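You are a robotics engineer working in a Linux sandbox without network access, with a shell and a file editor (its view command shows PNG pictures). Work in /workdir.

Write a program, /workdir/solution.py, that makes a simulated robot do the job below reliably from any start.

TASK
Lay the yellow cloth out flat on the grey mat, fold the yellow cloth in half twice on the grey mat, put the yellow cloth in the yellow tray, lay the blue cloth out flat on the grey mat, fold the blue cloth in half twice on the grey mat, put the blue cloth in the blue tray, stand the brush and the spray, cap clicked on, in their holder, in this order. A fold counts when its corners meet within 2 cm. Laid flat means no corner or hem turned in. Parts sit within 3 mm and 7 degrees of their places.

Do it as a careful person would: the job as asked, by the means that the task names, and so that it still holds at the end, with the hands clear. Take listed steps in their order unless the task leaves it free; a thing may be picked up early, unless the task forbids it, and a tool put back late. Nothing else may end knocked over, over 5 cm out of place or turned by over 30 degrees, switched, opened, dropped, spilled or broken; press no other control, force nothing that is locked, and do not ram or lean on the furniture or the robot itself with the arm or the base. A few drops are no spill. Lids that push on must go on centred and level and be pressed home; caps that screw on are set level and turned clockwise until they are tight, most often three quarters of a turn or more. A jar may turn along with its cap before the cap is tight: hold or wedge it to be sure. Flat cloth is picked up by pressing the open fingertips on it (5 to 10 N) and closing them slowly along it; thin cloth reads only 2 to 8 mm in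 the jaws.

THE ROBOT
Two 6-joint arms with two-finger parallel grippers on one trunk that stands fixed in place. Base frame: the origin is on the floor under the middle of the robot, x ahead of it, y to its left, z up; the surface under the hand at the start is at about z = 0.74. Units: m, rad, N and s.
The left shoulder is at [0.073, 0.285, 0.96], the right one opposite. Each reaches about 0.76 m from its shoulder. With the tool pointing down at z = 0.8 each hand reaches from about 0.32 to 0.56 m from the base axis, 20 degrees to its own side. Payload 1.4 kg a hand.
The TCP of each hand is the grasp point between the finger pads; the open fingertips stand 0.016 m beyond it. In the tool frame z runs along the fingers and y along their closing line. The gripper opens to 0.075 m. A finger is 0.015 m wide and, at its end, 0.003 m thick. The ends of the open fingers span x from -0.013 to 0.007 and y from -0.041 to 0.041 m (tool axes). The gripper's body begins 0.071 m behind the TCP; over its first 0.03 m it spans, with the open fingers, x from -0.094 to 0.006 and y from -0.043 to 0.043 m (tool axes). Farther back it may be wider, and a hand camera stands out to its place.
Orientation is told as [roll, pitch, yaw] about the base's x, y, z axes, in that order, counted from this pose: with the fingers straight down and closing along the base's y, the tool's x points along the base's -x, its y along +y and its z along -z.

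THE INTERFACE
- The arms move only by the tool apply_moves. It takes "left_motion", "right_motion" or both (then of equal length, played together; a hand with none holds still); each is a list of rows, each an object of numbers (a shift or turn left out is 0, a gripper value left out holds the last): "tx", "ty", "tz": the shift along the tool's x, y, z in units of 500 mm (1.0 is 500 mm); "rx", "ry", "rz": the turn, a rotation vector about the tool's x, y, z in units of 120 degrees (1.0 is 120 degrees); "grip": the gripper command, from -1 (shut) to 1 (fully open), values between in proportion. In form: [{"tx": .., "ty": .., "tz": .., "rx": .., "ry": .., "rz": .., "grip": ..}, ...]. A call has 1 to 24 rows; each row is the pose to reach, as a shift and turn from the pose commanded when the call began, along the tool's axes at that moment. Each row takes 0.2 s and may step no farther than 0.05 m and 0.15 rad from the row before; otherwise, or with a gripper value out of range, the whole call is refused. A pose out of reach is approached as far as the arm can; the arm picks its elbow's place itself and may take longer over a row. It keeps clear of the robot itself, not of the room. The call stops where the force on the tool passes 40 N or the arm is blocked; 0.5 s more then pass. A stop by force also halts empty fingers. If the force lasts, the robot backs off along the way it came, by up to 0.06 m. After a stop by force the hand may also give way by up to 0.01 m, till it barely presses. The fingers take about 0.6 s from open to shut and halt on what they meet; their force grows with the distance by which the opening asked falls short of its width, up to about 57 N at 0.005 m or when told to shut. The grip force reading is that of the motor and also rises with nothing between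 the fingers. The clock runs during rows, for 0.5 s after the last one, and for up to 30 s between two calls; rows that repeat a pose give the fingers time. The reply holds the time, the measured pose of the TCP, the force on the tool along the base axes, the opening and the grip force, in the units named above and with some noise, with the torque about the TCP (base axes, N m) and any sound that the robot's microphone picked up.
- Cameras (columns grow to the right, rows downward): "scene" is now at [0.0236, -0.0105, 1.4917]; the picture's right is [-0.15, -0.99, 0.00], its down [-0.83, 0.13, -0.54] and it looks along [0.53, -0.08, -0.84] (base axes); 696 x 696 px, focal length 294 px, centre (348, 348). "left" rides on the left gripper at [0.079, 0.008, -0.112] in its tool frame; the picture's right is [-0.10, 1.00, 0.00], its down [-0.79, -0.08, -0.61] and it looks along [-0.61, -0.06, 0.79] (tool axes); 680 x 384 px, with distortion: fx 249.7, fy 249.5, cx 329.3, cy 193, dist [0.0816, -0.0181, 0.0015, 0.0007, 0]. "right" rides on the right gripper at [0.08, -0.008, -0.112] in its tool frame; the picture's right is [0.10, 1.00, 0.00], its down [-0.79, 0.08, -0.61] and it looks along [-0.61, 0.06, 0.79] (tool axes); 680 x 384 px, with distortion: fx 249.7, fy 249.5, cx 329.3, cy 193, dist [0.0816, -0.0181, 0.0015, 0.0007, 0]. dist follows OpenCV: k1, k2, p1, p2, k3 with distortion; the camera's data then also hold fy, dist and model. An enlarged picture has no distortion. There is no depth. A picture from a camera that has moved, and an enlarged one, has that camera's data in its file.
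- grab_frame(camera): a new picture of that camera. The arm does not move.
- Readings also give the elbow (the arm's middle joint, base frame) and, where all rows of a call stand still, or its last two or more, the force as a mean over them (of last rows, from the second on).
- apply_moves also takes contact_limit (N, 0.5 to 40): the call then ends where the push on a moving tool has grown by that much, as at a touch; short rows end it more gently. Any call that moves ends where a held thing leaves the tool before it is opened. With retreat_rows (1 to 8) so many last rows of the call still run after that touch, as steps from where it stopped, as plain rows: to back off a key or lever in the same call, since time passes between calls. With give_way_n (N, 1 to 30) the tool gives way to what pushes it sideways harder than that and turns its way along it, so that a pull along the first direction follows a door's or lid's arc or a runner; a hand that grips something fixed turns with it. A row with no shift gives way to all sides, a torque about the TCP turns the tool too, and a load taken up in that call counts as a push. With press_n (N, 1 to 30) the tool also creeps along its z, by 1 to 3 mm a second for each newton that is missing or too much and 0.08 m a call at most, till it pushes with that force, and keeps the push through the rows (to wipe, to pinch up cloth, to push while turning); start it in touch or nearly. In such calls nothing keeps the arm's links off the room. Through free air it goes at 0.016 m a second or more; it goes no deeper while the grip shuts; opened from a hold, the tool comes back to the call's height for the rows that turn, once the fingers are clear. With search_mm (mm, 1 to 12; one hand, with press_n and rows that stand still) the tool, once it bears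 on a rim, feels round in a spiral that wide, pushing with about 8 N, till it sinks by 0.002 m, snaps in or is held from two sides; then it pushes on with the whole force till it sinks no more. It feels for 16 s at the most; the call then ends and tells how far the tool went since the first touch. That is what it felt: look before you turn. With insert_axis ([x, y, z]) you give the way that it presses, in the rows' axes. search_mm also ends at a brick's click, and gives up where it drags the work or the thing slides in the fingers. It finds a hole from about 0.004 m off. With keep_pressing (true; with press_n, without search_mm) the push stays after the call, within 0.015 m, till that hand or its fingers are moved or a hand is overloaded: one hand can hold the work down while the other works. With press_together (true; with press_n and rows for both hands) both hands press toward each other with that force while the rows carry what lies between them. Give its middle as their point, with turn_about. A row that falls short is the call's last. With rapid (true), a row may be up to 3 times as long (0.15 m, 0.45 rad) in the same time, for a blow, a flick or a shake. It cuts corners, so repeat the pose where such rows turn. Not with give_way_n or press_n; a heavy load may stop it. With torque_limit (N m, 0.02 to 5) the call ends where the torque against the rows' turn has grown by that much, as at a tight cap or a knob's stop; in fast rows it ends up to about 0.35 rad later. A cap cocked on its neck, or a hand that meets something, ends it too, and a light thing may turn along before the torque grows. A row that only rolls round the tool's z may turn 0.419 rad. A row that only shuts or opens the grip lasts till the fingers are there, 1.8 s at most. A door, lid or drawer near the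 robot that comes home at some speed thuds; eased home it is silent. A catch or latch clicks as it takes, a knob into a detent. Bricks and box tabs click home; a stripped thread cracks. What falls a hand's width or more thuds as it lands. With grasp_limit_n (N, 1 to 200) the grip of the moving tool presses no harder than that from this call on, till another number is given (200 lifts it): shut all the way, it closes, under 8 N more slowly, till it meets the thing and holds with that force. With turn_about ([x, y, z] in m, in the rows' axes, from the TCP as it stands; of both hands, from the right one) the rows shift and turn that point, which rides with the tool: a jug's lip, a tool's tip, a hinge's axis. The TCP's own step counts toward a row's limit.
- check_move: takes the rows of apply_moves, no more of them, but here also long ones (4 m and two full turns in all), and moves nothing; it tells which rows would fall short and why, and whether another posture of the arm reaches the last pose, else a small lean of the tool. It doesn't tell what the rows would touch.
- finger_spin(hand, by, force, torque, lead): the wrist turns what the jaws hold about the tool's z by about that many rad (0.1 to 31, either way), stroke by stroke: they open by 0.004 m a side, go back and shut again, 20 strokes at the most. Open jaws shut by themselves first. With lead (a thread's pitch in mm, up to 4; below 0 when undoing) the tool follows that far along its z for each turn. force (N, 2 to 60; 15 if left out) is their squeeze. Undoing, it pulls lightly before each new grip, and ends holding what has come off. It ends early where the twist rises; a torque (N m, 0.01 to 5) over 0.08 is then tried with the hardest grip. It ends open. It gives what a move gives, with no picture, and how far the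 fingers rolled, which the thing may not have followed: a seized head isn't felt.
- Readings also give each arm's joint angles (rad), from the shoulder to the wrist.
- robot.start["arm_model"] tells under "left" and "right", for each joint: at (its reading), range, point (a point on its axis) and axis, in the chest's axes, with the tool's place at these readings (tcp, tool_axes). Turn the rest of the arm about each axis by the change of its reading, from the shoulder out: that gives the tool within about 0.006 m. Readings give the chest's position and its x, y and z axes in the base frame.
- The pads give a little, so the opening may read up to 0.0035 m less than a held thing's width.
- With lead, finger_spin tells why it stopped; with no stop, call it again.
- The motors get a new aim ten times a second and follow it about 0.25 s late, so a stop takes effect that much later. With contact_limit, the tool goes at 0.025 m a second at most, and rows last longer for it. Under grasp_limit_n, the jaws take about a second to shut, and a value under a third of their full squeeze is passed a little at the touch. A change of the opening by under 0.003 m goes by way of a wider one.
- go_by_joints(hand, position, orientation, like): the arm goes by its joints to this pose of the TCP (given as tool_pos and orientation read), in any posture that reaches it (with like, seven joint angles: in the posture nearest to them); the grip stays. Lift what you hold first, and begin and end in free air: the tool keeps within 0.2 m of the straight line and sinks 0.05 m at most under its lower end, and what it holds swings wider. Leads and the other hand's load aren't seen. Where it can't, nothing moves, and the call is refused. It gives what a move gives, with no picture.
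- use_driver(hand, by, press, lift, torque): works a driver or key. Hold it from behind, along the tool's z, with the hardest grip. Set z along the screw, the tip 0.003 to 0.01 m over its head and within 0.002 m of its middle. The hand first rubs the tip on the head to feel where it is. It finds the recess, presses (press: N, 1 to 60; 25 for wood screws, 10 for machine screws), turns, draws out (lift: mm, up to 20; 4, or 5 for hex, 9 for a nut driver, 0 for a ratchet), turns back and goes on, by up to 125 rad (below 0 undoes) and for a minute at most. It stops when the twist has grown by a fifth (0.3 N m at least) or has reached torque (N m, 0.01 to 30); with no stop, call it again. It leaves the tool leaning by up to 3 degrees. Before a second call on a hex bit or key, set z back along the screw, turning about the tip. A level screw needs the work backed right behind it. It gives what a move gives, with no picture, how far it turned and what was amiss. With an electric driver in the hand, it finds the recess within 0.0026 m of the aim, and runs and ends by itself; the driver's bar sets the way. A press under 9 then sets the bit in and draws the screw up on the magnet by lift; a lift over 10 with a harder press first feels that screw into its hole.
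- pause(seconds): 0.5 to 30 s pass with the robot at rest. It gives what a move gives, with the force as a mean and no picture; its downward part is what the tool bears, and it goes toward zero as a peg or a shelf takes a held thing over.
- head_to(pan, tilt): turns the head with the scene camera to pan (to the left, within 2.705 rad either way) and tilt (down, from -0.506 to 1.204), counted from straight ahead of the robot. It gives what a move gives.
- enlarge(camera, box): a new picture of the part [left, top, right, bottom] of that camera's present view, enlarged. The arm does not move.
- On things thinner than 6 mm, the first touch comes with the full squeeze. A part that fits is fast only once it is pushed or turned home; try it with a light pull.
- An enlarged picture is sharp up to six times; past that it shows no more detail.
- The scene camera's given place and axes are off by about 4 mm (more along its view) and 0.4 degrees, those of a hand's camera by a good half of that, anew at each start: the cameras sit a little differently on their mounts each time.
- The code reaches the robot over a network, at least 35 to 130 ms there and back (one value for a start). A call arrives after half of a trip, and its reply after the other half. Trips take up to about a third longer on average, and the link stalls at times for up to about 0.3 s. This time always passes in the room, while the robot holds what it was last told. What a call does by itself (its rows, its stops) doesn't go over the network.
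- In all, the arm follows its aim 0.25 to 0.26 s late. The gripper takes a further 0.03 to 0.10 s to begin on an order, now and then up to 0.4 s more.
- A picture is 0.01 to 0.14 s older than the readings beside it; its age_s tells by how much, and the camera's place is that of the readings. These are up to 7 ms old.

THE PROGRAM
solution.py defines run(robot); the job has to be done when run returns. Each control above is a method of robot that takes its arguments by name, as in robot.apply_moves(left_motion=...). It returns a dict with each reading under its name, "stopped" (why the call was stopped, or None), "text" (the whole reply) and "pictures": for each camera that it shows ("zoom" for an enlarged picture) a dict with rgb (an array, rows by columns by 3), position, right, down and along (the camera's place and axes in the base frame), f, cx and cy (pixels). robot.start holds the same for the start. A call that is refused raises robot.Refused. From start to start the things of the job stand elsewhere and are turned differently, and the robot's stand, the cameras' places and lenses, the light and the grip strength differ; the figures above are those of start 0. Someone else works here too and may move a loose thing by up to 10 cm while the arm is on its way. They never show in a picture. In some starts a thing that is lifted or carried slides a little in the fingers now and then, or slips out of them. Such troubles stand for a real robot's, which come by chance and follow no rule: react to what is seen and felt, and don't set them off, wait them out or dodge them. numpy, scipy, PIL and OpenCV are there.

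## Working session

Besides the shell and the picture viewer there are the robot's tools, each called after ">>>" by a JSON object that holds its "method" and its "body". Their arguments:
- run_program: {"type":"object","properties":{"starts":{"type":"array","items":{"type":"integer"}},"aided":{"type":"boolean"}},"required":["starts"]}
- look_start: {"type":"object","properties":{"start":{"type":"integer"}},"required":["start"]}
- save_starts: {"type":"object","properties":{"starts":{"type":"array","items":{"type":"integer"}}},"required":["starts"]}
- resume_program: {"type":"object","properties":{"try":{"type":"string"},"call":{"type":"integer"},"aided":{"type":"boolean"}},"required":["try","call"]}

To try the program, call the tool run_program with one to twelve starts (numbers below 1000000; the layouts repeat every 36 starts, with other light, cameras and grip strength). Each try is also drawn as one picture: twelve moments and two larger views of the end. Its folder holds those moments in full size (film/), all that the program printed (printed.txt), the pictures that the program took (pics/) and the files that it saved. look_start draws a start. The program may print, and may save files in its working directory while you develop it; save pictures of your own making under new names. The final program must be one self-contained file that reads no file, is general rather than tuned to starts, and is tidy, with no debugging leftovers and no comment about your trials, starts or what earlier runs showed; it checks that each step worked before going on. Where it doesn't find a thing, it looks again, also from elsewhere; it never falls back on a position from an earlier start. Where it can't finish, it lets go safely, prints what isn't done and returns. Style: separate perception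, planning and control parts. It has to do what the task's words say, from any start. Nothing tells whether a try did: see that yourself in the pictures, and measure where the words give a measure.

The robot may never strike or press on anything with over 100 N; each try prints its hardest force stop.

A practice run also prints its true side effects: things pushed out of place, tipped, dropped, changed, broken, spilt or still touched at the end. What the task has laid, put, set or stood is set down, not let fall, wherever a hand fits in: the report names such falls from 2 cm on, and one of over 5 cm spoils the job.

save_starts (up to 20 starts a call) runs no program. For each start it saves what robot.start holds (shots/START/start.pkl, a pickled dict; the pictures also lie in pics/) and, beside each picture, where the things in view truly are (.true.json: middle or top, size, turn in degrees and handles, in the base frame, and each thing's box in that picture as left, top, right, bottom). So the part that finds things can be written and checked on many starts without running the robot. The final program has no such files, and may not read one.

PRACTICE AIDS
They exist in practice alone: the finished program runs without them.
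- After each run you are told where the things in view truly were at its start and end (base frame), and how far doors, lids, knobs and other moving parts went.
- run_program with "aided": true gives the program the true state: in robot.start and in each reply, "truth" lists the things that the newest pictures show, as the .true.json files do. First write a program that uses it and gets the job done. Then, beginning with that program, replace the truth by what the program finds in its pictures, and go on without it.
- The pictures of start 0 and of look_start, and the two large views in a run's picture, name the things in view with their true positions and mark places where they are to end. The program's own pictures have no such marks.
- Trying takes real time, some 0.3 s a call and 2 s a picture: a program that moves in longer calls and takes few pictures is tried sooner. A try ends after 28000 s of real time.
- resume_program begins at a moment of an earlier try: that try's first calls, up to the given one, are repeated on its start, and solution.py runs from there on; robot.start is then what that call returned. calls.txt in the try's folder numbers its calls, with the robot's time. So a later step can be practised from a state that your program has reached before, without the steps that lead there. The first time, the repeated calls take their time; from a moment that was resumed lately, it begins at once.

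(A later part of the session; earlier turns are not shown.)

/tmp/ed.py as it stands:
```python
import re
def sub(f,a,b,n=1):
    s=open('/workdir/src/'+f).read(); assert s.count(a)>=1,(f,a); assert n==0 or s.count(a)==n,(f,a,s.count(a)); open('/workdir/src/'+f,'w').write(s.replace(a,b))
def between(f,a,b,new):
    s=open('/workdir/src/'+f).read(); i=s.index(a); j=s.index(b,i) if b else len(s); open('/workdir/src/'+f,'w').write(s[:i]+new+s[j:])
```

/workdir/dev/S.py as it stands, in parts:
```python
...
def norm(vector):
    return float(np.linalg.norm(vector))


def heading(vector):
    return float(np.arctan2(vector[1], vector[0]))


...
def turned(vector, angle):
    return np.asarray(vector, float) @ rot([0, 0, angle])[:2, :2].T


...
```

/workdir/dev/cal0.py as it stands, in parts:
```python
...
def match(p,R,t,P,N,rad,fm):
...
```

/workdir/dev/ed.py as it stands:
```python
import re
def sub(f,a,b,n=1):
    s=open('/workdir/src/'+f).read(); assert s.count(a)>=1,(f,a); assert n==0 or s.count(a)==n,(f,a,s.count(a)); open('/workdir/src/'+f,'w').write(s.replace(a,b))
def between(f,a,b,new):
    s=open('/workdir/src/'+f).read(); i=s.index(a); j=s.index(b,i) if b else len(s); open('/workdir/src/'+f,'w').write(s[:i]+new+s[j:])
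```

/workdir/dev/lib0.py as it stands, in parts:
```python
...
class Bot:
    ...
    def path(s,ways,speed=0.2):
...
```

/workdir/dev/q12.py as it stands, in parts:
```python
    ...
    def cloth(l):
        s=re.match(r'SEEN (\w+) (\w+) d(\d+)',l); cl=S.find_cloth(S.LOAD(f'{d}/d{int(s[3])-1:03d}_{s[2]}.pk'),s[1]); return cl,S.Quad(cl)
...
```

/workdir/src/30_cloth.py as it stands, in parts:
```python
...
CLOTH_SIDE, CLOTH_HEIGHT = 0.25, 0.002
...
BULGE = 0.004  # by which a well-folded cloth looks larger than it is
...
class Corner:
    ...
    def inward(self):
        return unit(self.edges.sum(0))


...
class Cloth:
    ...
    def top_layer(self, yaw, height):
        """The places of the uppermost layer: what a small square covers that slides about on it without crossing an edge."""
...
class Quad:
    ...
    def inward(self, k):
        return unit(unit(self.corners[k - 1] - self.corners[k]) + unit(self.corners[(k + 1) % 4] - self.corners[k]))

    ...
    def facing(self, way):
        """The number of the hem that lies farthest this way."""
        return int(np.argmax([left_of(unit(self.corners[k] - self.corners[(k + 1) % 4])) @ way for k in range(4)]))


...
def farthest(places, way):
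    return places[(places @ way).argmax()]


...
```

View /tmp/a.png

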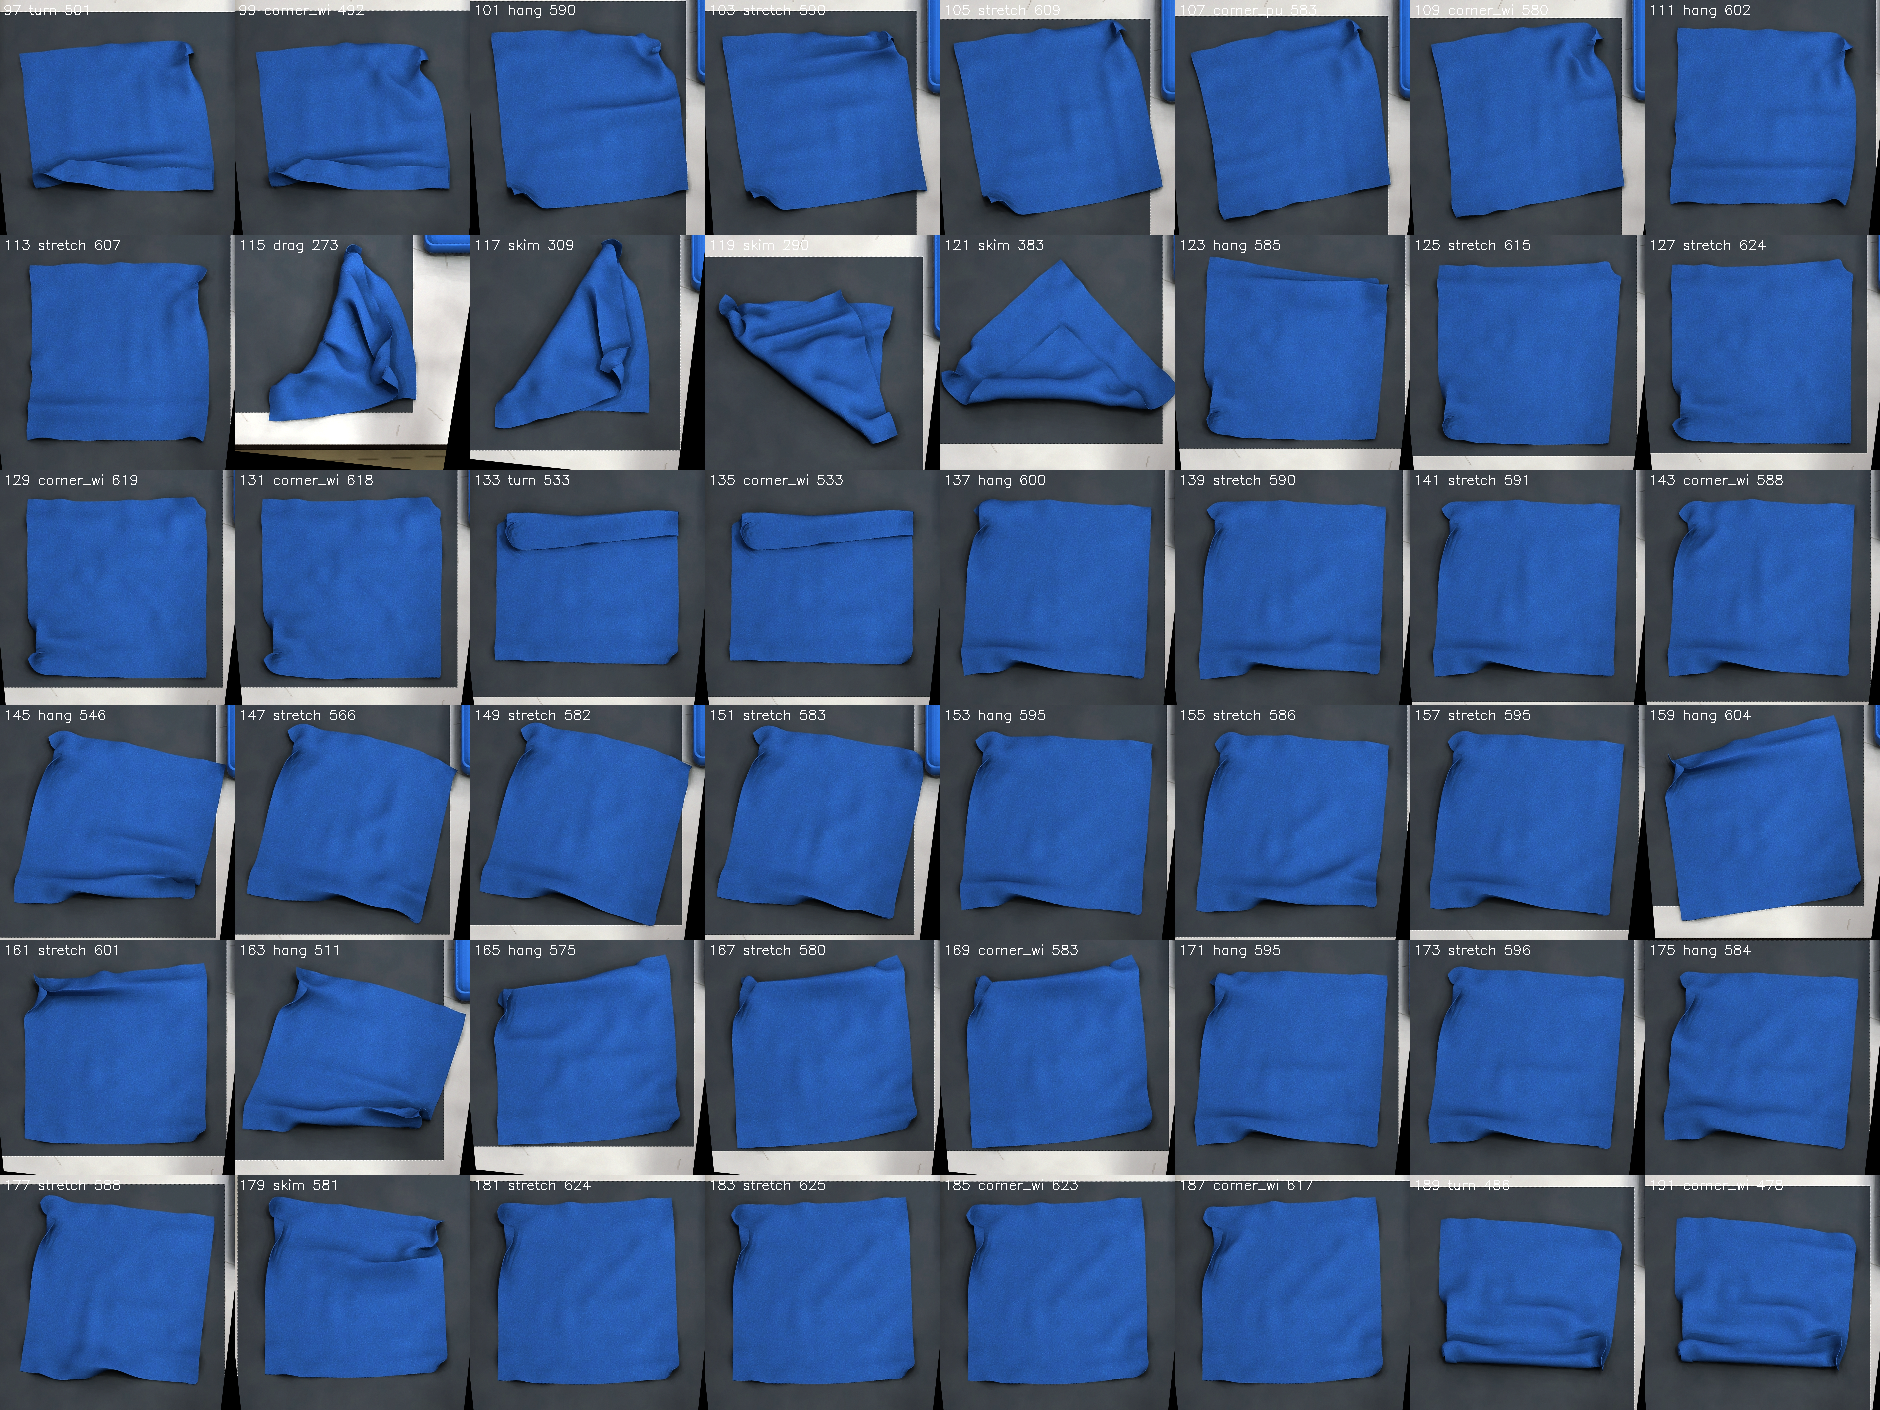

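```bash
cd /workdir && python3 - <<'E'
import glob,re
R=[]
for f in sorted(glob.glob('/workdir/runs/084*/log.txt')+glob.glob('/workdir/runs/077*/log.txt')):
    T=open(f).read().split('\n')
    for i,l in enumerate(T):
        m=re.match(r" fold2 (\S+) \{'(\w)\w+': \(\[(.*?)\], (\S+)\)",l)
        if not m: continue
        j=next(k for k in range(i,len(T)) if T[k].startswith('SEEN'))
        seg=T[i:j]
        k=j
        st=[]
        for x in T[j:]:
            if x.startswith('SEEN') and x.split()[2] not in('over','fold2','pile_wipe'): st.append(x.split()[2]); break
        ca=[x for x in seg if x.startswith(' carried')]
        ev=[x.split()[0][:2]+re.search(r'w=(\S+)',x)[1]+'/'+re.search(r'g=(\S+)',x)[1] for x in seg if x.startswith((' closed',' squeezed'))]
        la=[x for x in seg if x.startswith(' landed')][-1]; cl=[x for x in seg if x.startswith(' closed')][-1]
        R.append((float(re.search(r'w=(\S+)',cl)[1]),f[-11:-8],m[2],m[4],'OK' if st==['stowed'] else '--',' '.join(ev),'end',re.search(r'w=(\S+)',ca[0])[1],'|',re.search(r'z=\S+ tilt=\S+',la)[0],re.search(r'z=\S+ tilt=\S+',cl)[0],re.search(r'F=\[.*?\]',cl)[0]))
for r in sorted(R): print(*r[1:])
E
sed -n 1,75p src/40_plan.py | head -0; grep -n "class Pinch" -A48 src/40_plan.py; cat src/90_job.py
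```

```text
224 l 0.7 -- cl1.6/52 end 1.6 | z=1.1 tilt=-2.1 z=1.7 tilt=-1.4 F=[-2.  4.  9.]
224 l 0.6 -- cl1.8/52 end 1.8 | z=1.2 tilt=-2.2 z=1.3 tilt=-1.0 F=[-2.  6.  9.]
217 l 0.5 -- cl2.0/60 end 2.0 | z=1.6 tilt=-2.3 z=1.9 tilt=-0.8 F=[-2.  4.  9.]
167 l 0.6 -- cl2.1/56 end 1.7 | z=1.9 tilt=2.9 z=1.6 tilt=-0.3 F=[ 2. -6.  8.]
224 l 0.5 -- cl2.1/52 end 2.1 | z=1.2 tilt=-2.2 z=0.9 tilt=-1.5 F=[-3.  4. 11.]
220 l 0.7 -- cl2.3/54 end 2.3 | z=1.3 tilt=2.9 z=0.4 tilt=0.8 F=[-0. -5. 11.]
216 l 0.4 -- cl2.4/57 end 2.0 | z=1.7 tilt=2.5 z=1.4 tilt=0.0 F=[ 1. -4. 10.]
221 l 0.2 OK cl8.1/46 cl2.4/53 end 2.3 | z=1.4 tilt=2.8 z=0.8 tilt=0.4 F=[ 2. -5. 14.]
162 l 0.6 -- cl2.5/50 end 2.5 | z=0.5 tilt=-2.0 z=0.8 tilt=-1.1 F=[-2.  4. 10.]
163 l 0.1 OK cl2.5/12 sq2.5/13 end 2.2 | z=0.7 tilt=2.9 z=0.2 tilt=1.1 F=[ 3. -5. 13.]
226 l 0.6 OK cl2.5/58 end 2.4 | z=0.0 tilt=-2.1 z=0.3 tilt=-1.4 F=[-2.  5. 13.]
164 r 0.6 OK cl2.7/54 end 2.4 | z=1.3 tilt=-2.9 z=0.9 tilt=-0.7 F=[ 1.  8. 11.]
217 l 0.4 OK cl2.7/60 end 2.7 | z=2.3 tilt=-2.4 z=1.5 tilt=-0.7 F=[-2.  4. 13.]
224 l 0.5 -- cl8.6/35 sq8.6/34 cl2.7/52 end 2.6 | z=-0.1 tilt=-2.2 z=0.1 tilt=-0.4 F=[ 1.  3. 17.]
217 l 0.1 OK cl2.8/60 end 2.8 | z=1.9 tilt=2.6 z=1.6 tilt=0.3 F=[ 3. -5. 10.]
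166 r 0.5 OK cl2.9/50 end 2.4 | z=1.3 tilt=-2.9 z=1.1 tilt=-0.8 F=[ 1.  4. 13.]
233 l 0.1 -- cl2.9/17 sq2.9/16 end 2.7 | z=1.3 tilt=3.2 z=1.3 tilt=0.8 F=[ 4. -5. 12.]
163 l 0.7 -- cl3.0/55 end 3.0 | z=1.4 tilt=-2.7 z=1.6 tilt=-1.2 F=[-2.  5. 12.]
231 l 0.5 OK cl3.0/50 end 2.4 | z=0.8 tilt=-2.2 z=0.8 tilt=-1.1 F=[-1.  4. 14.]
239 l 0.4 OK cl3.0/56 end 3.0 | z=0.7 tilt=2.6 z=0.7 tilt=0.6 F=[ 1. -6. 13.]
175 l 0.1 OK cl3.2/55 end 2.7 | z=1.0 tilt=2.3 z=0.8 tilt=0.5 F=[ 3. -6.  9.]
228 l 0.2 -- cl3.2/10 sq2.1/59 end 2.1 | z=3.5 tilt=2.6 z=1.8 tilt=0.8 F=[ 2. -5.  9.]
233 l 0.5 OK cl3.2/54 end 2.6 | z=0.8 tilt=-2.4 z=0.8 tilt=-1.1 F=[-3.  4. 15.]
231 l 0.5 OK cl3.4/10 sq3.4/10 end 2.8 | z=1.0 tilt=-2.2 z=1.3 tilt=-1.2 F=[-2.  4.  9.]
160 l 0.6 -- cl3.5/9 sq2.2/57 end 2.2 | z=1.4 tilt=-2.5 z=1.5 tilt=-1.4 F=[-3.  4.  9.]
216 l 0.4 -- cl3.5/57 end 2.4 | z=0.8 tilt=1.9 z=0.8 tilt=0.6 F=[ 2. -5. 12.]
220 r 0.3 OK cl3.7/8 sq3.7/6 end 2.2 | z=1.4 tilt=-2.6 z=0.9 tilt=-0.8 F=[ 2.  4. 10.]
221 l 0.2 OK cl3.8/10 sq3.8/9 end 2.0 | z=1.6 tilt=2.7 z=1.1 tilt=0.3 F=[ 2. -4. 13.]
230 r 0.3 OK cl3.9/13 sq3.9/13 end 2.8 | z=0.8 tilt=-2.9 z=0.9 tilt=-0.1 F=[ 0.  5. 13.]
239 r 0.5 OK cl3.9/10 sq1.7/56 end 1.7 | z=2.1 tilt=-3.1 z=1.9 tilt=-0.3 F=[ 1.  5. 10.]
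185 l 0.2 -- cl4.1/17 sq4.1/17 end 2.8 | z=1.4 tilt=2.6 z=0.7 tilt=1.0 F=[ 2. -4. 14.]
231 l 0.5 OK cl4.1/13 sq4.1/14 end 3.0 | z=0.6 tilt=-2.4 z=1.0 tilt=-1.2 F=[-1.  3. 14.]
162 l 0.7 OK cl4.2/9 sq4.2/9 end 3.7 | z=1.2 tilt=-2.4 z=0.6 tilt=-1.0 F=[-2.  4. 10.]
166 l 0.4 -- cl4.2/7 sq4.2/7 end 1.8 | z=1.4 tilt=2.7 z=1.0 tilt=0.2 F=[ 3. -6. 11.]
221 l 0.2 -- cl4.2/5 sq4.5/6 end 2.4 | z=2.1 tilt=3.3 z=1.0 tilt=0.8 F=[ 1. -5. 14.]
228 l 0.2 -- cl4.2/8 sq2.2/58 end 2.1 | z=2.3 tilt=2.4 z=1.9 tilt=0.1 F=[ 3. -6.  9.]
216 l 0.4 -- cl4.3/8 sq2.4/57 end 2.5 | z=1.1 tilt=2.7 z=0.8 tilt=1.0 F=[ 2. -5. 13.]
230 l 0.7 OK cl4.4/11 sq4.4/11 end 3.9 | z=2.6 tilt=3.0 z=1.6 tilt=0.7 F=[ 2. -8.  9.]
221 r 0.3 OK cl4.5/15 sq4.4/15 end 4.1 | z=2.2 tilt=-2.3 z=2.2 tilt=0.2 F=[ 2.  5. 11.]
171 l 0.1 OK cl4.6/12 sq3.1/58 end 2.8 | z=0.7 tilt=2.8 z=0.3 tilt=0.9 F=[ 3. -5. 12.]
185 l 0.2 OK cl4.6/12 sq4.6/12 end 4.0 | z=1.5 tilt=2.5 z=0.9 tilt=0.2 F=[ 3. -6. 14.]
216 r 0.5 OK cl4.6/7 sq2.3/54 end 2.3 | z=2.6 tilt=-2.6 z=2.5 tilt=-0.2 F=[ 1.  5. 10.]
228 l 0.2 OK cl4.6/10 sq2.3/53 end 2.3 | z=1.5 tilt=2.5 z=1.2 tilt=0.6 F=[ 2. -4. 12.]
220 l 0.7 OK cl4.7/16 sq4.7/16 end 4.2 | z=1.1 tilt=2.9 z=0.3 tilt=0.5 F=[ 0. -5. 10.]
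228 l 0.2 -- cl4.8/9 sq1.7/52 end 2.3 | z=1.8 tilt=2.6 z=2.0 tilt=0.4 F=[ 3. -6. 10.]
231 l 0.1 OK cl4.8/13 sq4.8/13 end 2.4 | z=1.8 tilt=2.5 z=1.4 tilt=0.3 F=[ 3. -5. 13.]
175 l 0.1 OK cl5.0/12 sq5.0/12 end 4.2 | z=0.6 tilt=2.6 z=0.0 tilt=0.8 F=[-3. -1. 11.]
221 l 0.2 OK cl5.1/10 sq5.1/11 end 4.4 | z=1.4 tilt=2.6 z=0.9 tilt=0.5 F=[ 1. -4. 14.]
164 l 0.2 OK cl5.2/10 sq5.3/10 end 2.6 | z=1.5 tilt=2.6 z=1.3 tilt=0.5 F=[ 3. -6.  9.]
228 l 0.7 OK cl5.2/12 sq3.2/49 end 3.2 | z=1.7 tilt=-2.1 z=1.9 tilt=-0.9 F=[-1.  4. 13.]
184 r 0.3 -- cl5.3/7 sq5.3/6 end 1.9 | z=-0.4 tilt=-3.1 z=-0.5 tilt=0.3 F=[ 2.  6. 12.]
218 l 0.1 OK cl5.3/9 sq5.3/9 end 5.2 | z=0.9 tilt=2.8 z=0.7 tilt=0.5 F=[ 5. -6. 13.]
194 r 0.2 OK cl5.4/7 sq5.4/7 end 2.3 | z=0.9 tilt=-2.6 z=0.6 tilt=-0.7 F=[ 2.  6. 14.]
184 r 0.3 -- cl5.5/8 sq5.5/8 end 2.6 | z=1.0 tilt=-2.8 z=0.7 tilt=-0.8 F=[3. 5. 9.]
165 l 0.1 OK cl5.6/11 sq2.2/56 end 2.4 | z=1.2 tilt=2.3 z=0.9 tilt=0.9 F=[ 2. -4. 15.]
231 l 0.1 -- cl5.6/7 sq5.6/7 end 2.3 | z=1.9 tilt=2.6 z=1.7 tilt=0.7 F=[ 2. -5. 11.]
218 l 0.6 OK cl5.8/10 sq5.8/10 end 4.9 | z=0.8 tilt=-2.2 z=0.7 tilt=-1.4 F=[-3.  4.  9.]
231 l 0.1 -- cl5.8/9 sq5.8/9 end 2.3 | z=2.0 tilt=2.9 z=1.3 tilt=0.8 F=[ 2. -5. 14.]
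194 l 0.6 OK cl6.0/7 sq6.0/6 end 2.5 | z=2.2 tilt=2.6 z=1.5 tilt=0.5 F=[ 1. -6. 10.]
163 l 0.2 -- cl7.2/31 sq7.2/31 end 7.2 | z=0.5 tilt=2.5 z=0.3 tilt=0.5 F=[ 1. -5. 14.]
216 l 0.4 -- cl8.6/32 sq2.5/57 end 2.4 | z=1.1 tilt=2.7 z=0.3 tilt=0.6 F=[ 1. -5. 14.]
107:class Pinch:
108-    """Where and how a hand sets its open fingertips on the table."""
109-    place: np.ndarray
110-    yaw: float
111-    lean: float
112-    opening: float = PINCH_OPENING
113-    anchor: float = 0.0  # 1 or -1: the finger on that side of the tool's y stays put as the jaws close
114-    roll: float = 0.0  # lifts the finger on the tool's +y side
115-
116-    def pose(self, height=0.0, width=None):
117-        """The hand's pose, so high above the table, when the jaws have closed to this width."""
118-        width = self.opening if width is None else width
119-        place = self.place + (self.opening - width) / 2 * self.drift
120-        axes = rot(np.r_[self.roll * along(self.yaw), 0.0]) @ tool_axes(self.yaw, self.lean)
121-        return tip_pose(at(place, height + 0.005 * abs(np.sin(self.lean)) + width / 2 * abs(np.sin(self.roll))), axes)
122-
123-    @property
124-    def drift(self):
125-        """The way that the hand goes as the jaws close."""
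126-        return self.anchor * left_of(along(self.yaw))
127-
128-
129-@dataclass
130-class Hold:
131-    """Where a hand holds cloth in the air; tilt is the level direction of its fingers, times the angle."""
132-    point: np.ndarray
133-    yaw: float
134-    tilt: np.ndarray
135-
136-    def pose(self):
137-        return tip_pose(self.point, tilted(self.tilt) @ tool_axes(self.yaw))
138-
139-
140-def azimuth(room, hand, place):
141-    return heading(place[:2] - room.arms[hand].base[:2])
142-
143-
144-def own_turn(room, hand, place, yaw):
145-    """The same direction, counted within half a turn of the arm's own."""
146-    return azimuth(room, hand, place) + wrap(yaw - azimuth(room, hand, place))
147-
148-
149-def reachable_hold(room, hand, point, yaw, tilt=(0.0, 0.0)):
150-    """The hold nearest to the wished one that the arm can take, or None."""
151-    bearing = azimuth(room, hand, point)
152-    yaw = float(np.clip(yaw, bearing - 1.8, bearing + 1.8))
153-    for more in sorted(np.arange(-0.6, 1.3, 0.1), key=abs):
154-        hold = Hold(point, yaw, np.asarray(tilt) + more * along(bearing))
155-        if room.allows(hand, hold.pose()):

# ----------------------------------------------------------------------------
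# The whole job
# ----------------------------------------------------------------------------

STEPS = ("lay flat, fold twice and stow the yellow cloth", "lay flat, fold twice and stow the blue cloth",
         "stand the brush in the holder", "click the cap on the spray", "stand the spray in the holder")


def do_steps(motion, cameras, room):
    """Work through the steps, yielding after each."""
    items = ItemJob(motion, cameras, room)
    cloths = [ClothJob(motion, cameras, room, colour, side) for colour, side in (("yellow", 1), ("blue", -1))]
    for cloth in cloths:
        cloth.find_tray()
    for cloth in cloths:
        items.look()
        yield cloth.do()
    yield items.stand_in_holder(BRUSH)
    yield items.put_cap_on()
    for kind in (SPRAY, BRUSH):
        items.stand_in_holder(kind)
    yield items.put_cap_on()


def run(robot):
    motion = Motion(robot)
    cameras, room, done = Cameras(motion), None, 0
    try:
        room = Room(motion.arms, set_up(motion, cameras))
        for _ in do_steps(motion, cameras, room):
            print("Done:", STEPS[done])
            done += 1
    except (Failed, robot.Refused) as reason:
        if room:
            Hands(motion, cameras, room).stand_down()
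        print(f"Stopped: {reason}.\nNot done:", "; ".join(STEPS[done:]))
```

```bash
cd /workdir; grep -c TRAY runs/0[678]*/log.txt | awk -F: '$2>2' | tr '\n' ' '; echo; grep -B7 -A1 TRAY runs/084_start224/log.txt | tail -22 | cut -c1-200; grep SEEN runs/084_start233/log.txt | sed -n 28,200p | awk '{a=substr($5,3)+0; if (a>605) print}' | cut -c11-130; grep -l DISTURBED runs/0[678]*/log.txt | tr '\n' ' '; sed -n 1,105p src/40_plan.py; sed -n 155,260p src/40_plan.py
```

```text
runs/061_start76/log.txt:3 runs/061_start85/log.txt:3 runs/068_start119/log.txt:3 runs/074_start138/log.txt:3 runs/074_start159/log.txt:3 runs/084_start226/log.txt:5 
left 7 sightings, last err [-0.47 -0.65 -0.05] [-2.8  0.8 -2.8] True
right 7 sightings, last err [-0.03 -0.31  0.04] [-1.4  1.4 -1. ] True
Square(middle=array([0.4791, 0.0604]), yaw=0.0) [0.9681 1.0003 1.0316]
 TRAY yellow [0.142 0.273] 0.0
 TRAY blue [ 0.142 -0.273] -0.0
look {'brush': [0.3119, -0.3328, 0.0], 'spray': [0.3869, -0.4431, 0.0], 'cap': [0.2935, -0.379, 0.0]} [#39 t=42.4 real=43]
skim d089 A=623 len [237, 250, 260, 256] cgap [3, 10, 8, 10] hgap 4 tips [0.8, 0.0, 0.9, 0.2] over -24 [#730 t=1066.2 re
stretch d091 A=617 len [237, 247, 259, 255] cgap [1, 9, 7, 11] hgap 4 tips [0.9, 0.0, 0.9, 0.2] over -23 [#742 t=1080.7 
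corner_wipe d093 A=614 len [238, 246, 257, 257] cgap [1, 10, 7, 11] hgap 6 tips [0.9, 0.0, 0.9, 0.8] over -23 [#752 t=10
corner_wipe d095 A=616 len [234, 250, 259, 258] cgap [1, 9, 8, 11] hgap 6 tips [0.9, 0.0, 0.9, 0.9] over -22 [#764 t=110
stretch d105 A=609 len [252, 246, 246, 257] cgap [27, 6, 13, 2] hgap 21 tips [0.0, 0.9, 0.0, 0.9] over 17 [#840 t=1211.7
stretch d113 A=607 len [251, 231, 247, 259] cgap [14, 4, 1, 0] hgap 7 tips [0.6, 0.0, 0.9, 0.9] over -30 [#899 t=1290.4 
stretch d125 A=615 len [233, 257, 262, 244] cgap [10, 3, 16, 5] hgap 5 tips [0.0, 0.8, 0.0, 0.8] over -15 [#1030 t=1486.
stretch d127 A=624 len [246, 258, 256, 241] cgap [9, 2, 15, 2] hgap 8 tips [0.0, 1.0, 0.0, 0.9] over -12 [#1044 t=1502.0
corner_wipe d129 A=619 len [246, 254, 255, 244] cgap [9, 2, 14, 3] hgap 8 tips [0.0, 1.0, 0.0, 0.9] over -12 [#1054 t=15
corner_wipe d131 A=618 len [241, 253, 256, 248] cgap [11, 1, 15, 4] hgap 8 tips [0.0, 1.0, 0.0, 0.9] over -11 [#1064 t=1
stretch d181 A=624 len [258, 255, 237, 251] cgap [7, 16, 2, 4] hgap 5 tips [1.0, 0.0, 0.9, 0.2] over -25 [#1459 t=2088.4
stretch d183 A=625 len [259, 255, 237, 251] cgap [7, 16, 3, 2] hgap 5 tips [1.0, 0.0, 0.9, 0.1] over -24 [#1472 t=2104.1
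corner_wipe d185 A=623 len [257, 254, 238, 251] cgap [7, 13, 4, 2] hgap 5 tips [1.0, 0.0, 0.9, 0.1] over -24 [#1484 t=21
corner_wipe d187 A=617 len [259, 255, 233, 250] cgap [8, 13, 4, 1] hgap 6 tips [1.0, 0.0, 0.9, 0.3] over -24 [#1495 t=21
stretch d195 A=616 len [232, 258, 258, 249] cgap [8, 7, 3, 3] hgap 7 tips [0.1, 0.6, 1.0, 0.8] over 13 [#1554 t=2219.0 r
stretch d197 A=620 len [239, 255, 259, 248] cgap [9, 1, 2, 5] hgap 6 tips [0.0, 0.8, 1.0, 0.8] over 29 [#1567 t=2233.8 r
hang d207 A=609 len [226, 257, 263, 251] cgap [12, 6, 2, 6] hgap 11 tips [0.0, 0.4, 0.8, 1.0] over -11 [#1658 t=2364.5 r
stretch d209 A=611 len [227, 253, 262, 251] cgap [4, 2, 0, 8] hgap 6 tips [0.0, 1.0, 0.8, 1.0] over 2 [#1670 t=2379.9 re
stretch d211 A=610 len [227, 250, 262, 253] cgap [2, 1, 1, 8] hgap 7 tips [0.1, 0.9, 0.8, 1.0] over 10 [#1684 t=2396.6 r
runs/061_start99/log.txt runs/071_start123/log.txt runs/074_start149/log.txt runs/077_start166/log.txt # ----------------------------------------------------------------------------
# Planning: the room, and hand poses in it
# ----------------------------------------------------------------------------

JOINT_MARGINS = (0.12, 0.04)  # the usual one, and the least
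ARM_GAP, ROOM_GAP = 0.02, 0.012
AIR_GAP = 0.032  # between hands that carry the cloth
MOST_LEAN, MOST_ROLL = 0.7, 0.62
PINCH_OPENING, NARROW_OPENING = 0.05, 0.042
SKIM_OPENING = 0.032  # of a pinch that takes the top layer alone


class Room:
    """Both arms and what they must keep clear of."""

    PLATE = np.array([0.203, 0.447, 0.008])  # the plate under the arms: front edge, half width, half thickness
    PLATE_HEIGHT, ARM_FOOT = 0.88, 0.07
    LEFT_LIMIT = 0.475  # of the work space, from the mat's middle

    def __init__(self, arms, mat):
        self.arms, self.mat = arms, mat
        self.things, self.trays = {}, {}
        self.joint_margin = JOINT_MARGINS[0]

    def plan(self, planner, *arguments):
        """What a planner finds in this room, if need be with the joints close to their ends."""
        for self.joint_margin in JOINT_MARGINS:
            plan = planner(self, *arguments)
            if plan:
                break
        self.joint_margin = JOINT_MARGINS[0]
        return plan

    def gap(self, hand, pose, opening=PINCH_OPENING, ignore=()):
        """The least room between this arm and anything but the other arm."""
        arm = self.arms[hand]
        balls = arm.balls(pose, opening)
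        x, y, z, radius = balls.T
        beyond = np.maximum(np.c_[x, abs(y), abs(z - self.PLATE_HEIGHT)] - self.PLATE, 0)
        foot = np.hypot(np.hypot(x - arm.base[0], y - arm.base[1]), np.maximum(z - 1.0, 0)) - self.ARM_FOOT
        gaps = [(np.linalg.norm(beyond, axis=1) - radius).min(), (foot - radius).min(),
                (self.mat.middle[1] + self.LEFT_LIMIT - y - radius).min(),
                (z - radius - TABLE)[len(FINGER_BALLS):].min()]
        low = balls[z - radius < TABLE + 0.12]
        return min(gaps + [clearance(low, thing) for name, thing in self.things.items() if name not in ignore and len(low)])

    def allows(self, hand, *poses, least=ROOM_GAP, **options):
        return all(self.arms[hand].margin(pose) > self.joint_margin and self.gap(hand, pose, **options) > least
                   for pose in poses)

    def arm_balls(self, hand, pose, opening=PINCH_OPENING):
        """The arm where it truly is, and where the robot takes it to be."""
        arm = self.arms[hand]
        both = np.array([arm.balls(pose, opening), arm.balls(arm.reading_for(pose), opening)])
        both[:, len(FINGER_BALLS) + len(HAND_BALLS):, 3] += 0.007
        return both

    def apart(self, poses, least=ARM_GAP):
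        return len(poses) < 2 or min(map(clearance, *(self.arm_balls(hand, poses[hand]) for hand in HANDS))) > least

    def swing_is_free(self, starts, ends):
        """Whether the arms can turn their joints evenly from these poses to those."""
        joints = {hand: np.linspace(self.arms[hand].joints(starts[hand]), self.arms[hand].joints(ends[hand]), 14)
                  for hand in ends}
        for k in range(12, 0, -1):
            poses = {hand: self.arms[hand].chain(joints[hand][k])[0] for hand in ends}
            if not self.apart(poses, 0.01) or any(self.gap(hand, pose) < 0.006 for hand, pose in poses.items()):
                return False
        return True

    def way_in(self, poses):
        """Poses to pass between the parking places and these, or None."""
        parked = {hand: parking_pose(hand) for hand in poses}
        if self.swing_is_free(parked, poses):
            return []
        for rise, aside, ahead in itertools.product((0.07, 0.14, 0.2), (0.0, 0.05), (0.0, 0.05)):
            via = {hand: self.raised(hand, pose, [ahead, SIDE[hand] * aside, rise]) for hand, pose in poses.items()}
            if all(via.values()) and self.swing_is_free(via, poses) and self.swing_is_free(parked, via):
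                return [via]
        return None

    def raised(self, hand, pose, shift, **options):
        """The fingertips shifted so, with the hand tilted outward as far as the arm needs; or None."""
        outward = unit(pose.p[:2] - self.arms[hand].base[:2])
        poses = (tip_pose(pose.tip + shift, tilted(tilt * outward) @ pose.R) for tilt in np.arange(0, 0.9, 0.05))
        return next((pose for pose in poses if self.allows(hand, pose, **options)), None)


def rim_balls(tray):
    return np.array([[*at(place, TRAY_RIM - 0.002), -0.003] for place in resampled(tray.place(SQUARE * TRAY_HALF), 0.012)])


def column_balls(place, radius, height):
    return np.array([[*at(place, z), radius] for z in np.arange(height - radius / 2, 0, -radius)])


def parking_pose(hand):
    return Pose(np.array([0.33, 0.29 if hand == "left" else -0.34, 1.14]), tool_axes(0.0, 0.75))


def tilted(tilt):
    """The turn that makes downward fingers point toward tilt, by the angle that is its length."""
    return rot(np.r_[-left_of(tilt), 0.0])


        if room.allows(hand, hold.pose()):
            return hold
    return None


def pair_of_holds(room, points, yaws, tilts):
    """Holds for both hands near the wished tilts, but leaning apart as far as it takes; or None."""
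    line = unit(points["left"][:2] - points["right"][:2])
    spreads = [spread * line for spread in np.arange(0.0, 0.9, 0.15)] + [np.array([0.0, spread]) for spread in (0.2, 0.4, 0.6)]
    for spread, outward in sorted(itertools.product(spreads, (0.0, 0.3, 0.6)), key=lambda pair: norm(np.r_[pair])):
        holds = {}
        for hand in HANDS:
            tilt = tilts[hand] - SIDE[hand] * spread + outward * along(azimuth(room, hand, points[hand]))
            tilt = (tilt @ line) * line + np.clip(tilt @ left_of(line), -MOST_ROLL, MOST_ROLL) * left_of(line)
            holds[hand] = reachable_hold(room, hand, points[hand], yaws[hand], tilt)
        if all(holds.values()) and room.apart({hand: hold.pose() for hand, hold in holds.items()}, AIR_GAP):
            return holds
        if not all(holds.values()) and not spread.any():
            break
    return None


def leaning_pinches(room, hand, places, yaw, **options):
    """For each lean at which the hand can set its fingertips down at all these places, those pinches; best first."""
    leans = sorted(np.arange(-0.4, MOST_LEAN + 0.01, 0.1), key=lambda lean: abs(lean - 0.12))
    rows = ([Pinch(place, own_turn(room, hand, places[0], yaw), lean, **options) for place in places] for lean in leans)
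    return [row for row in rows if room.allows(hand, *(pinch.pose() for pinch in row), row[-1].pose(0.04))]


def pinch_place(cloth, target, yaw, opening=PINCH_OPENING, inset=0.002):
    """The place nearest to the target at which both fingertips stand on the cloth, or None."""
    places = Grid(target, 0.05, 0.002).points()[..., :2].reshape(-1, 2)
    feet = turned(SQUARE * [0.005, opening / 2 + 0.002], yaw)
    places = places[cloth.grid.look_up(cloth.depth, places[:, None] + feet).min(1) >= inset]
    return places[np.linalg.norm(places - target, axis=1).argmin()] if len(places) else None


def pinch_options(room, hand, cloth, target, yaws, yaw_cost, opening=PINCH_OPENING):
    """The pinches near a point of the cloth that the hand can take, each with its cost, the cheapest first."""
    options = []
    for yaw in yaws:
        place = pinch_place(cloth, target, yaw, opening)
        for pinch, in [] if place is None else leaning_pinches(room, hand, [place], yaw, opening=opening):
            options.append((yaw_cost(pinch.yaw) + 2 * (pinch.lean - 0.1) ** 2 + 20 * norm(place - target), pinch))
    return sorted(options, key=lambda option: option[0])


def pair_of_pinches(room, options, most=40):
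    """The cheapest pair among both hands' options that the arms can get to, and its cost; or None."""
    balls = {hand: [room.arm_balls(hand, pinch.pose(), pinch.opening) for _, pinch in options[hand][:most]] for hand in HANDS}
    pairs = sorted(itertools.product(*(range(len(balls[hand])) for hand in HANDS)),
                   key=lambda pair: options["left"][pair[0]][0] + options["right"][pair[1]][0])
    apart = ((left, right) for left, right in pairs
             if all(clearance(*both) > ARM_GAP for both in zip(balls["left"][left], balls["right"][right])))
    for left, right in itertools.islice(apart, 6):
        chosen = {"left": options["left"][left], "right": options["right"][right]}
        if room.way_in({hand: pinch.pose(0.04) for hand, (_, pinch) in chosen.items()}) is not None:
            return sum(cost for cost, _ in chosen.values()), {hand: pinch for hand, (_, pinch) in chosen.items()}
    return None
```

```bash
cd /workdir && cp -r src src_bak12 && python3 - <<'E'
import sys; sys.path.insert(0,'dev')
from ed import *
# --- perception
between('30_cloth.py','@dataclass\nclass Pile:','def is_halved','''def corner_scatter(cloth, quad, fold, layers, bulge=BULGE):
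    """How far apart the corners lie, covered ones too, in the two piles opposite the fold that lies this way; by number."""
    first, gaps = quad.facing(-fold), {}
    top = cloth.top_layer(heading(quad.inward(first)) + np.pi / 4, cloth.height + (layers - 1) * CLOTH_HEIGHT)
    for k, root in np.array([[first, first - 1], [first + 1, first + 2]]) % 4:
        outermost = [farthest(cloth.outline, -turned(quad.inward(k), turn)) for turn in (-0.35, 0.35)]
        corners = np.array([farthest(top, -quad.inward(k))] + outermost)
        lengths = np.linalg.norm(corners - quad.corners[root], axis=1)
        covered = lengths[0] + lengths.max() - CLOTH_SIDE - bulge
        gaps[k] = max(covered, np.linalg.norm(corners - corners[:, None], axis=-1).max())
    return gaps


''')
E
grep -n "def between" -A8 dev/ed.py; grep -n "def corner_scatter" -B4 -A42 src/30_cloth.py; grep -h -B6 "SEEN .* stowed" runs/084*/log.txt runs/077*/log.txt | grep closed | grep -o "w=[0-9.]*" | sort | tr '\n' ' '; grep -n "time_s\|def now\|def clock" src/*.py; cat dev/t_feas.py | head -30; grep -n "piles" dev/dbg.py dev/fake2.py
```

```text
4:def between(f,a,b,new):
5-    s=open('/workdir/src/'+f).read(); i=s.index(a); j=s.index(b,i) if b else len(s); open('/workdir/src/'+f,'w').write(s[:i]+new+s[j:])
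292-def farthest(places, way):
293-    return places[(places @ way).argmax()]
294-
295-
296:def corner_scatter(cloth, quad, fold, layers, bulge=BULGE):
297-    """How far apart the corners lie, covered ones too, in the two piles opposite the fold that lies this way; by number."""
298-    first, gaps = quad.facing(-fold), {}
299-    top = cloth.top_layer(heading(quad.inward(first)) + np.pi / 4, cloth.height + (layers - 1) * CLOTH_HEIGHT)
300-    for k, root in np.array([[first, first - 1], [first + 1, first + 2]]) % 4:
301-        outermost = [farthest(cloth.outline, -turned(quad.inward(k), turn)) for turn in (-0.35, 0.35)]
302-        corners = np.array([farthest(top, -quad.inward(k))] + outermost)
303-        lengths = np.linalg.norm(corners - quad.corners[root], axis=1)
304-        covered = lengths[0] + lengths.max() - CLOTH_SIDE - bulge
305-        gaps[k] = max(covered, np.linalg.norm(corners - corners[:, None], axis=-1).max())
306-    return gaps
307-
308-
309-def is_halved(cloth, quad, spine):
310-    """Whether the cloth lies double with its fold this way, and its corners meet in pairs."""
311-    sides = np.roll(quad.lengths, -quad.facing(spine)) - [CLOTH_SIDE, CLOTH_SIDE / 2] * 2
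312-    return (abs(sides - BULGE).max() < 0.018 and quad.corner_gaps.max() < 0.016 and quad.hem_gaps.max() < 0.014
313-            and all(pile.gap < SCATTER for pile in piles(cloth, quad, spine, 2).values()))
314-
315-
316-def has_quarter_size(quad, slack=0.0):
317-    return max(abs(quad.lengths - CLOTH_SIDE / 2 - BULGE).max(), quad.corner_gaps.max(), quad.hem_gaps.max() + 0.008) < SCATTER + slack
318-
319-
320-def is_quartered(cloth, quad, spine, crease):
321-    """Whether the cloth lies in four layers with its folds these ways, and its own corners meet with room to spare."""
322-    return has_quarter_size(quad) and all(pile.gap < SCATTER + (-SPARE if k == quad.corner(-spine - crease) else SPARE)
323-                                          for k, pile in piles(cloth, quad, crease, 4).items())
324-
325-
326-def lies_in(cloth, tray):
327-    return abs(tray.offset(cloth.outline)).max() < TRAY_HALF + 0.02
328-
329-
330-def is_stowed(cloth, quad, spine, crease, tray):
331-    """Whether the cloth lies within the tray, still folded."""
332-    return (lies_in(cloth, tray) and 0.012 < cloth.area < 0.021
333-            and any(k == quad.corner(-spine - crease) and pile.gap < SCATTER for k, pile in piles(cloth, quad, crease, 4).items()))
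334-
335-
336-def contact(cloth, tray):
337-    """The middle of where the cloth lies against the tray's rim or over it; None if it does not."""
338-    touching = abs(tray.offset(cloth.outline)).max(1) < TRAY_HALF + 0.012
w=1.2 w=1.7 w=1.8 w=2.0 w=2.0 w=2.1 w=2.1 w=2.1 w=2.1 w=2.1 w=2.2 w=2.3 w=2.3 w=2.3 w=2.4 w=2.5 w=2.6 w=2.6 w=2.7 w=2.9 w=3.0 w=3.1 w=3.3 w=3.5 w=3.5 w=3.6 w=3.6 w=3.6 w=3.6 w=4.0 w=4.0 w=4.1 w=4.2 w=4.5 w=5.0 """Feasibility of the cloth plans over all layouts, with synthetic cloths."""
import sys,json,time,os
sys.path.insert(0,'/workdir/dev'); from S import *
os.chdir('/tmp')
def synth(corners):
    mid=np.mean(corners,0)
    v=View(dict(rgb=np.zeros((400,400,3),np.uint8),position=[*mid,1.74],right=[0,-1,0],down=[-1,0,0],along=[0,0,-1],f=1000,cx=200,cy=200))
    cv2.fillPoly(v.rgb,[np.round(v.project([at(c,0.002) for c in corners])*8).astype(np.int32)],(230,190,30),shift=3)
    c=find_cloth(v,'yellow'); return c,Quad(c)
def rect(mid,yaw,a,b): return np.array([mid+turned(s*[a/2,b/2],yaw) for s in SQUARE])
def layout(no):
    T={t['name']:t for t in json.load(open(f'/workdir/shots/{no}/pics/000_scene.true.json'))['things']}
    mat=Square(np.array(T['grey mat']['top'][:2]),0.0); room=Room({h:Arm(h) for h in HANDS},mat)
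    trays={s:Square(mat.place([0.14,0.272*s]),0.0) for s in (1,-1)}
    for s in trays: room.things[f't{s}']=rim_balls(trays[s])
    for n,r,h in (('screen spray',0.016,0.092),('dust brush',0.013,0.094),('spray cap',0.012,0.029)):
        if n in T: room.things[n]=column_balls(T[n]['centre'][:2],r,h)
    return mat,room,trays,T
def grid_layout(x,y):
    mat=Square(np.array([x,y]),0.0); room=Room({h:Arm(h) for h in HANDS},mat)
    trays={s:Square(mat.place([0.14,0.272*s]),0.0) for s in (1,-1)}
    for s in trays: room.things[f't{s}']=rim_balls(trays[s])
    return mat,room,trays
def ramp_of(p): return round((norm(np.mean([p.way[-9][h].tip[:2]-p.way[-7][h].tip[:2] for h in HANDS],0))+0.02)/0.11,1)
if __name__=='__main__':
  for x,y in itertools.product([float(a) for a in sys.argv[1:]],(-0.04,0.01,0.06,0.11,0.16)):
    mat,room,trays=grid_layout(x,y); t=time.time(); out=[]
    cl,q=synth(rect(mat.middle,0.02,0.25,0.25))
    for side in (1,-1):
        p=room.plan(plan_first_fold,cl,q,trays[side]); out+=['| f1',p and ramp_of(p)]
```

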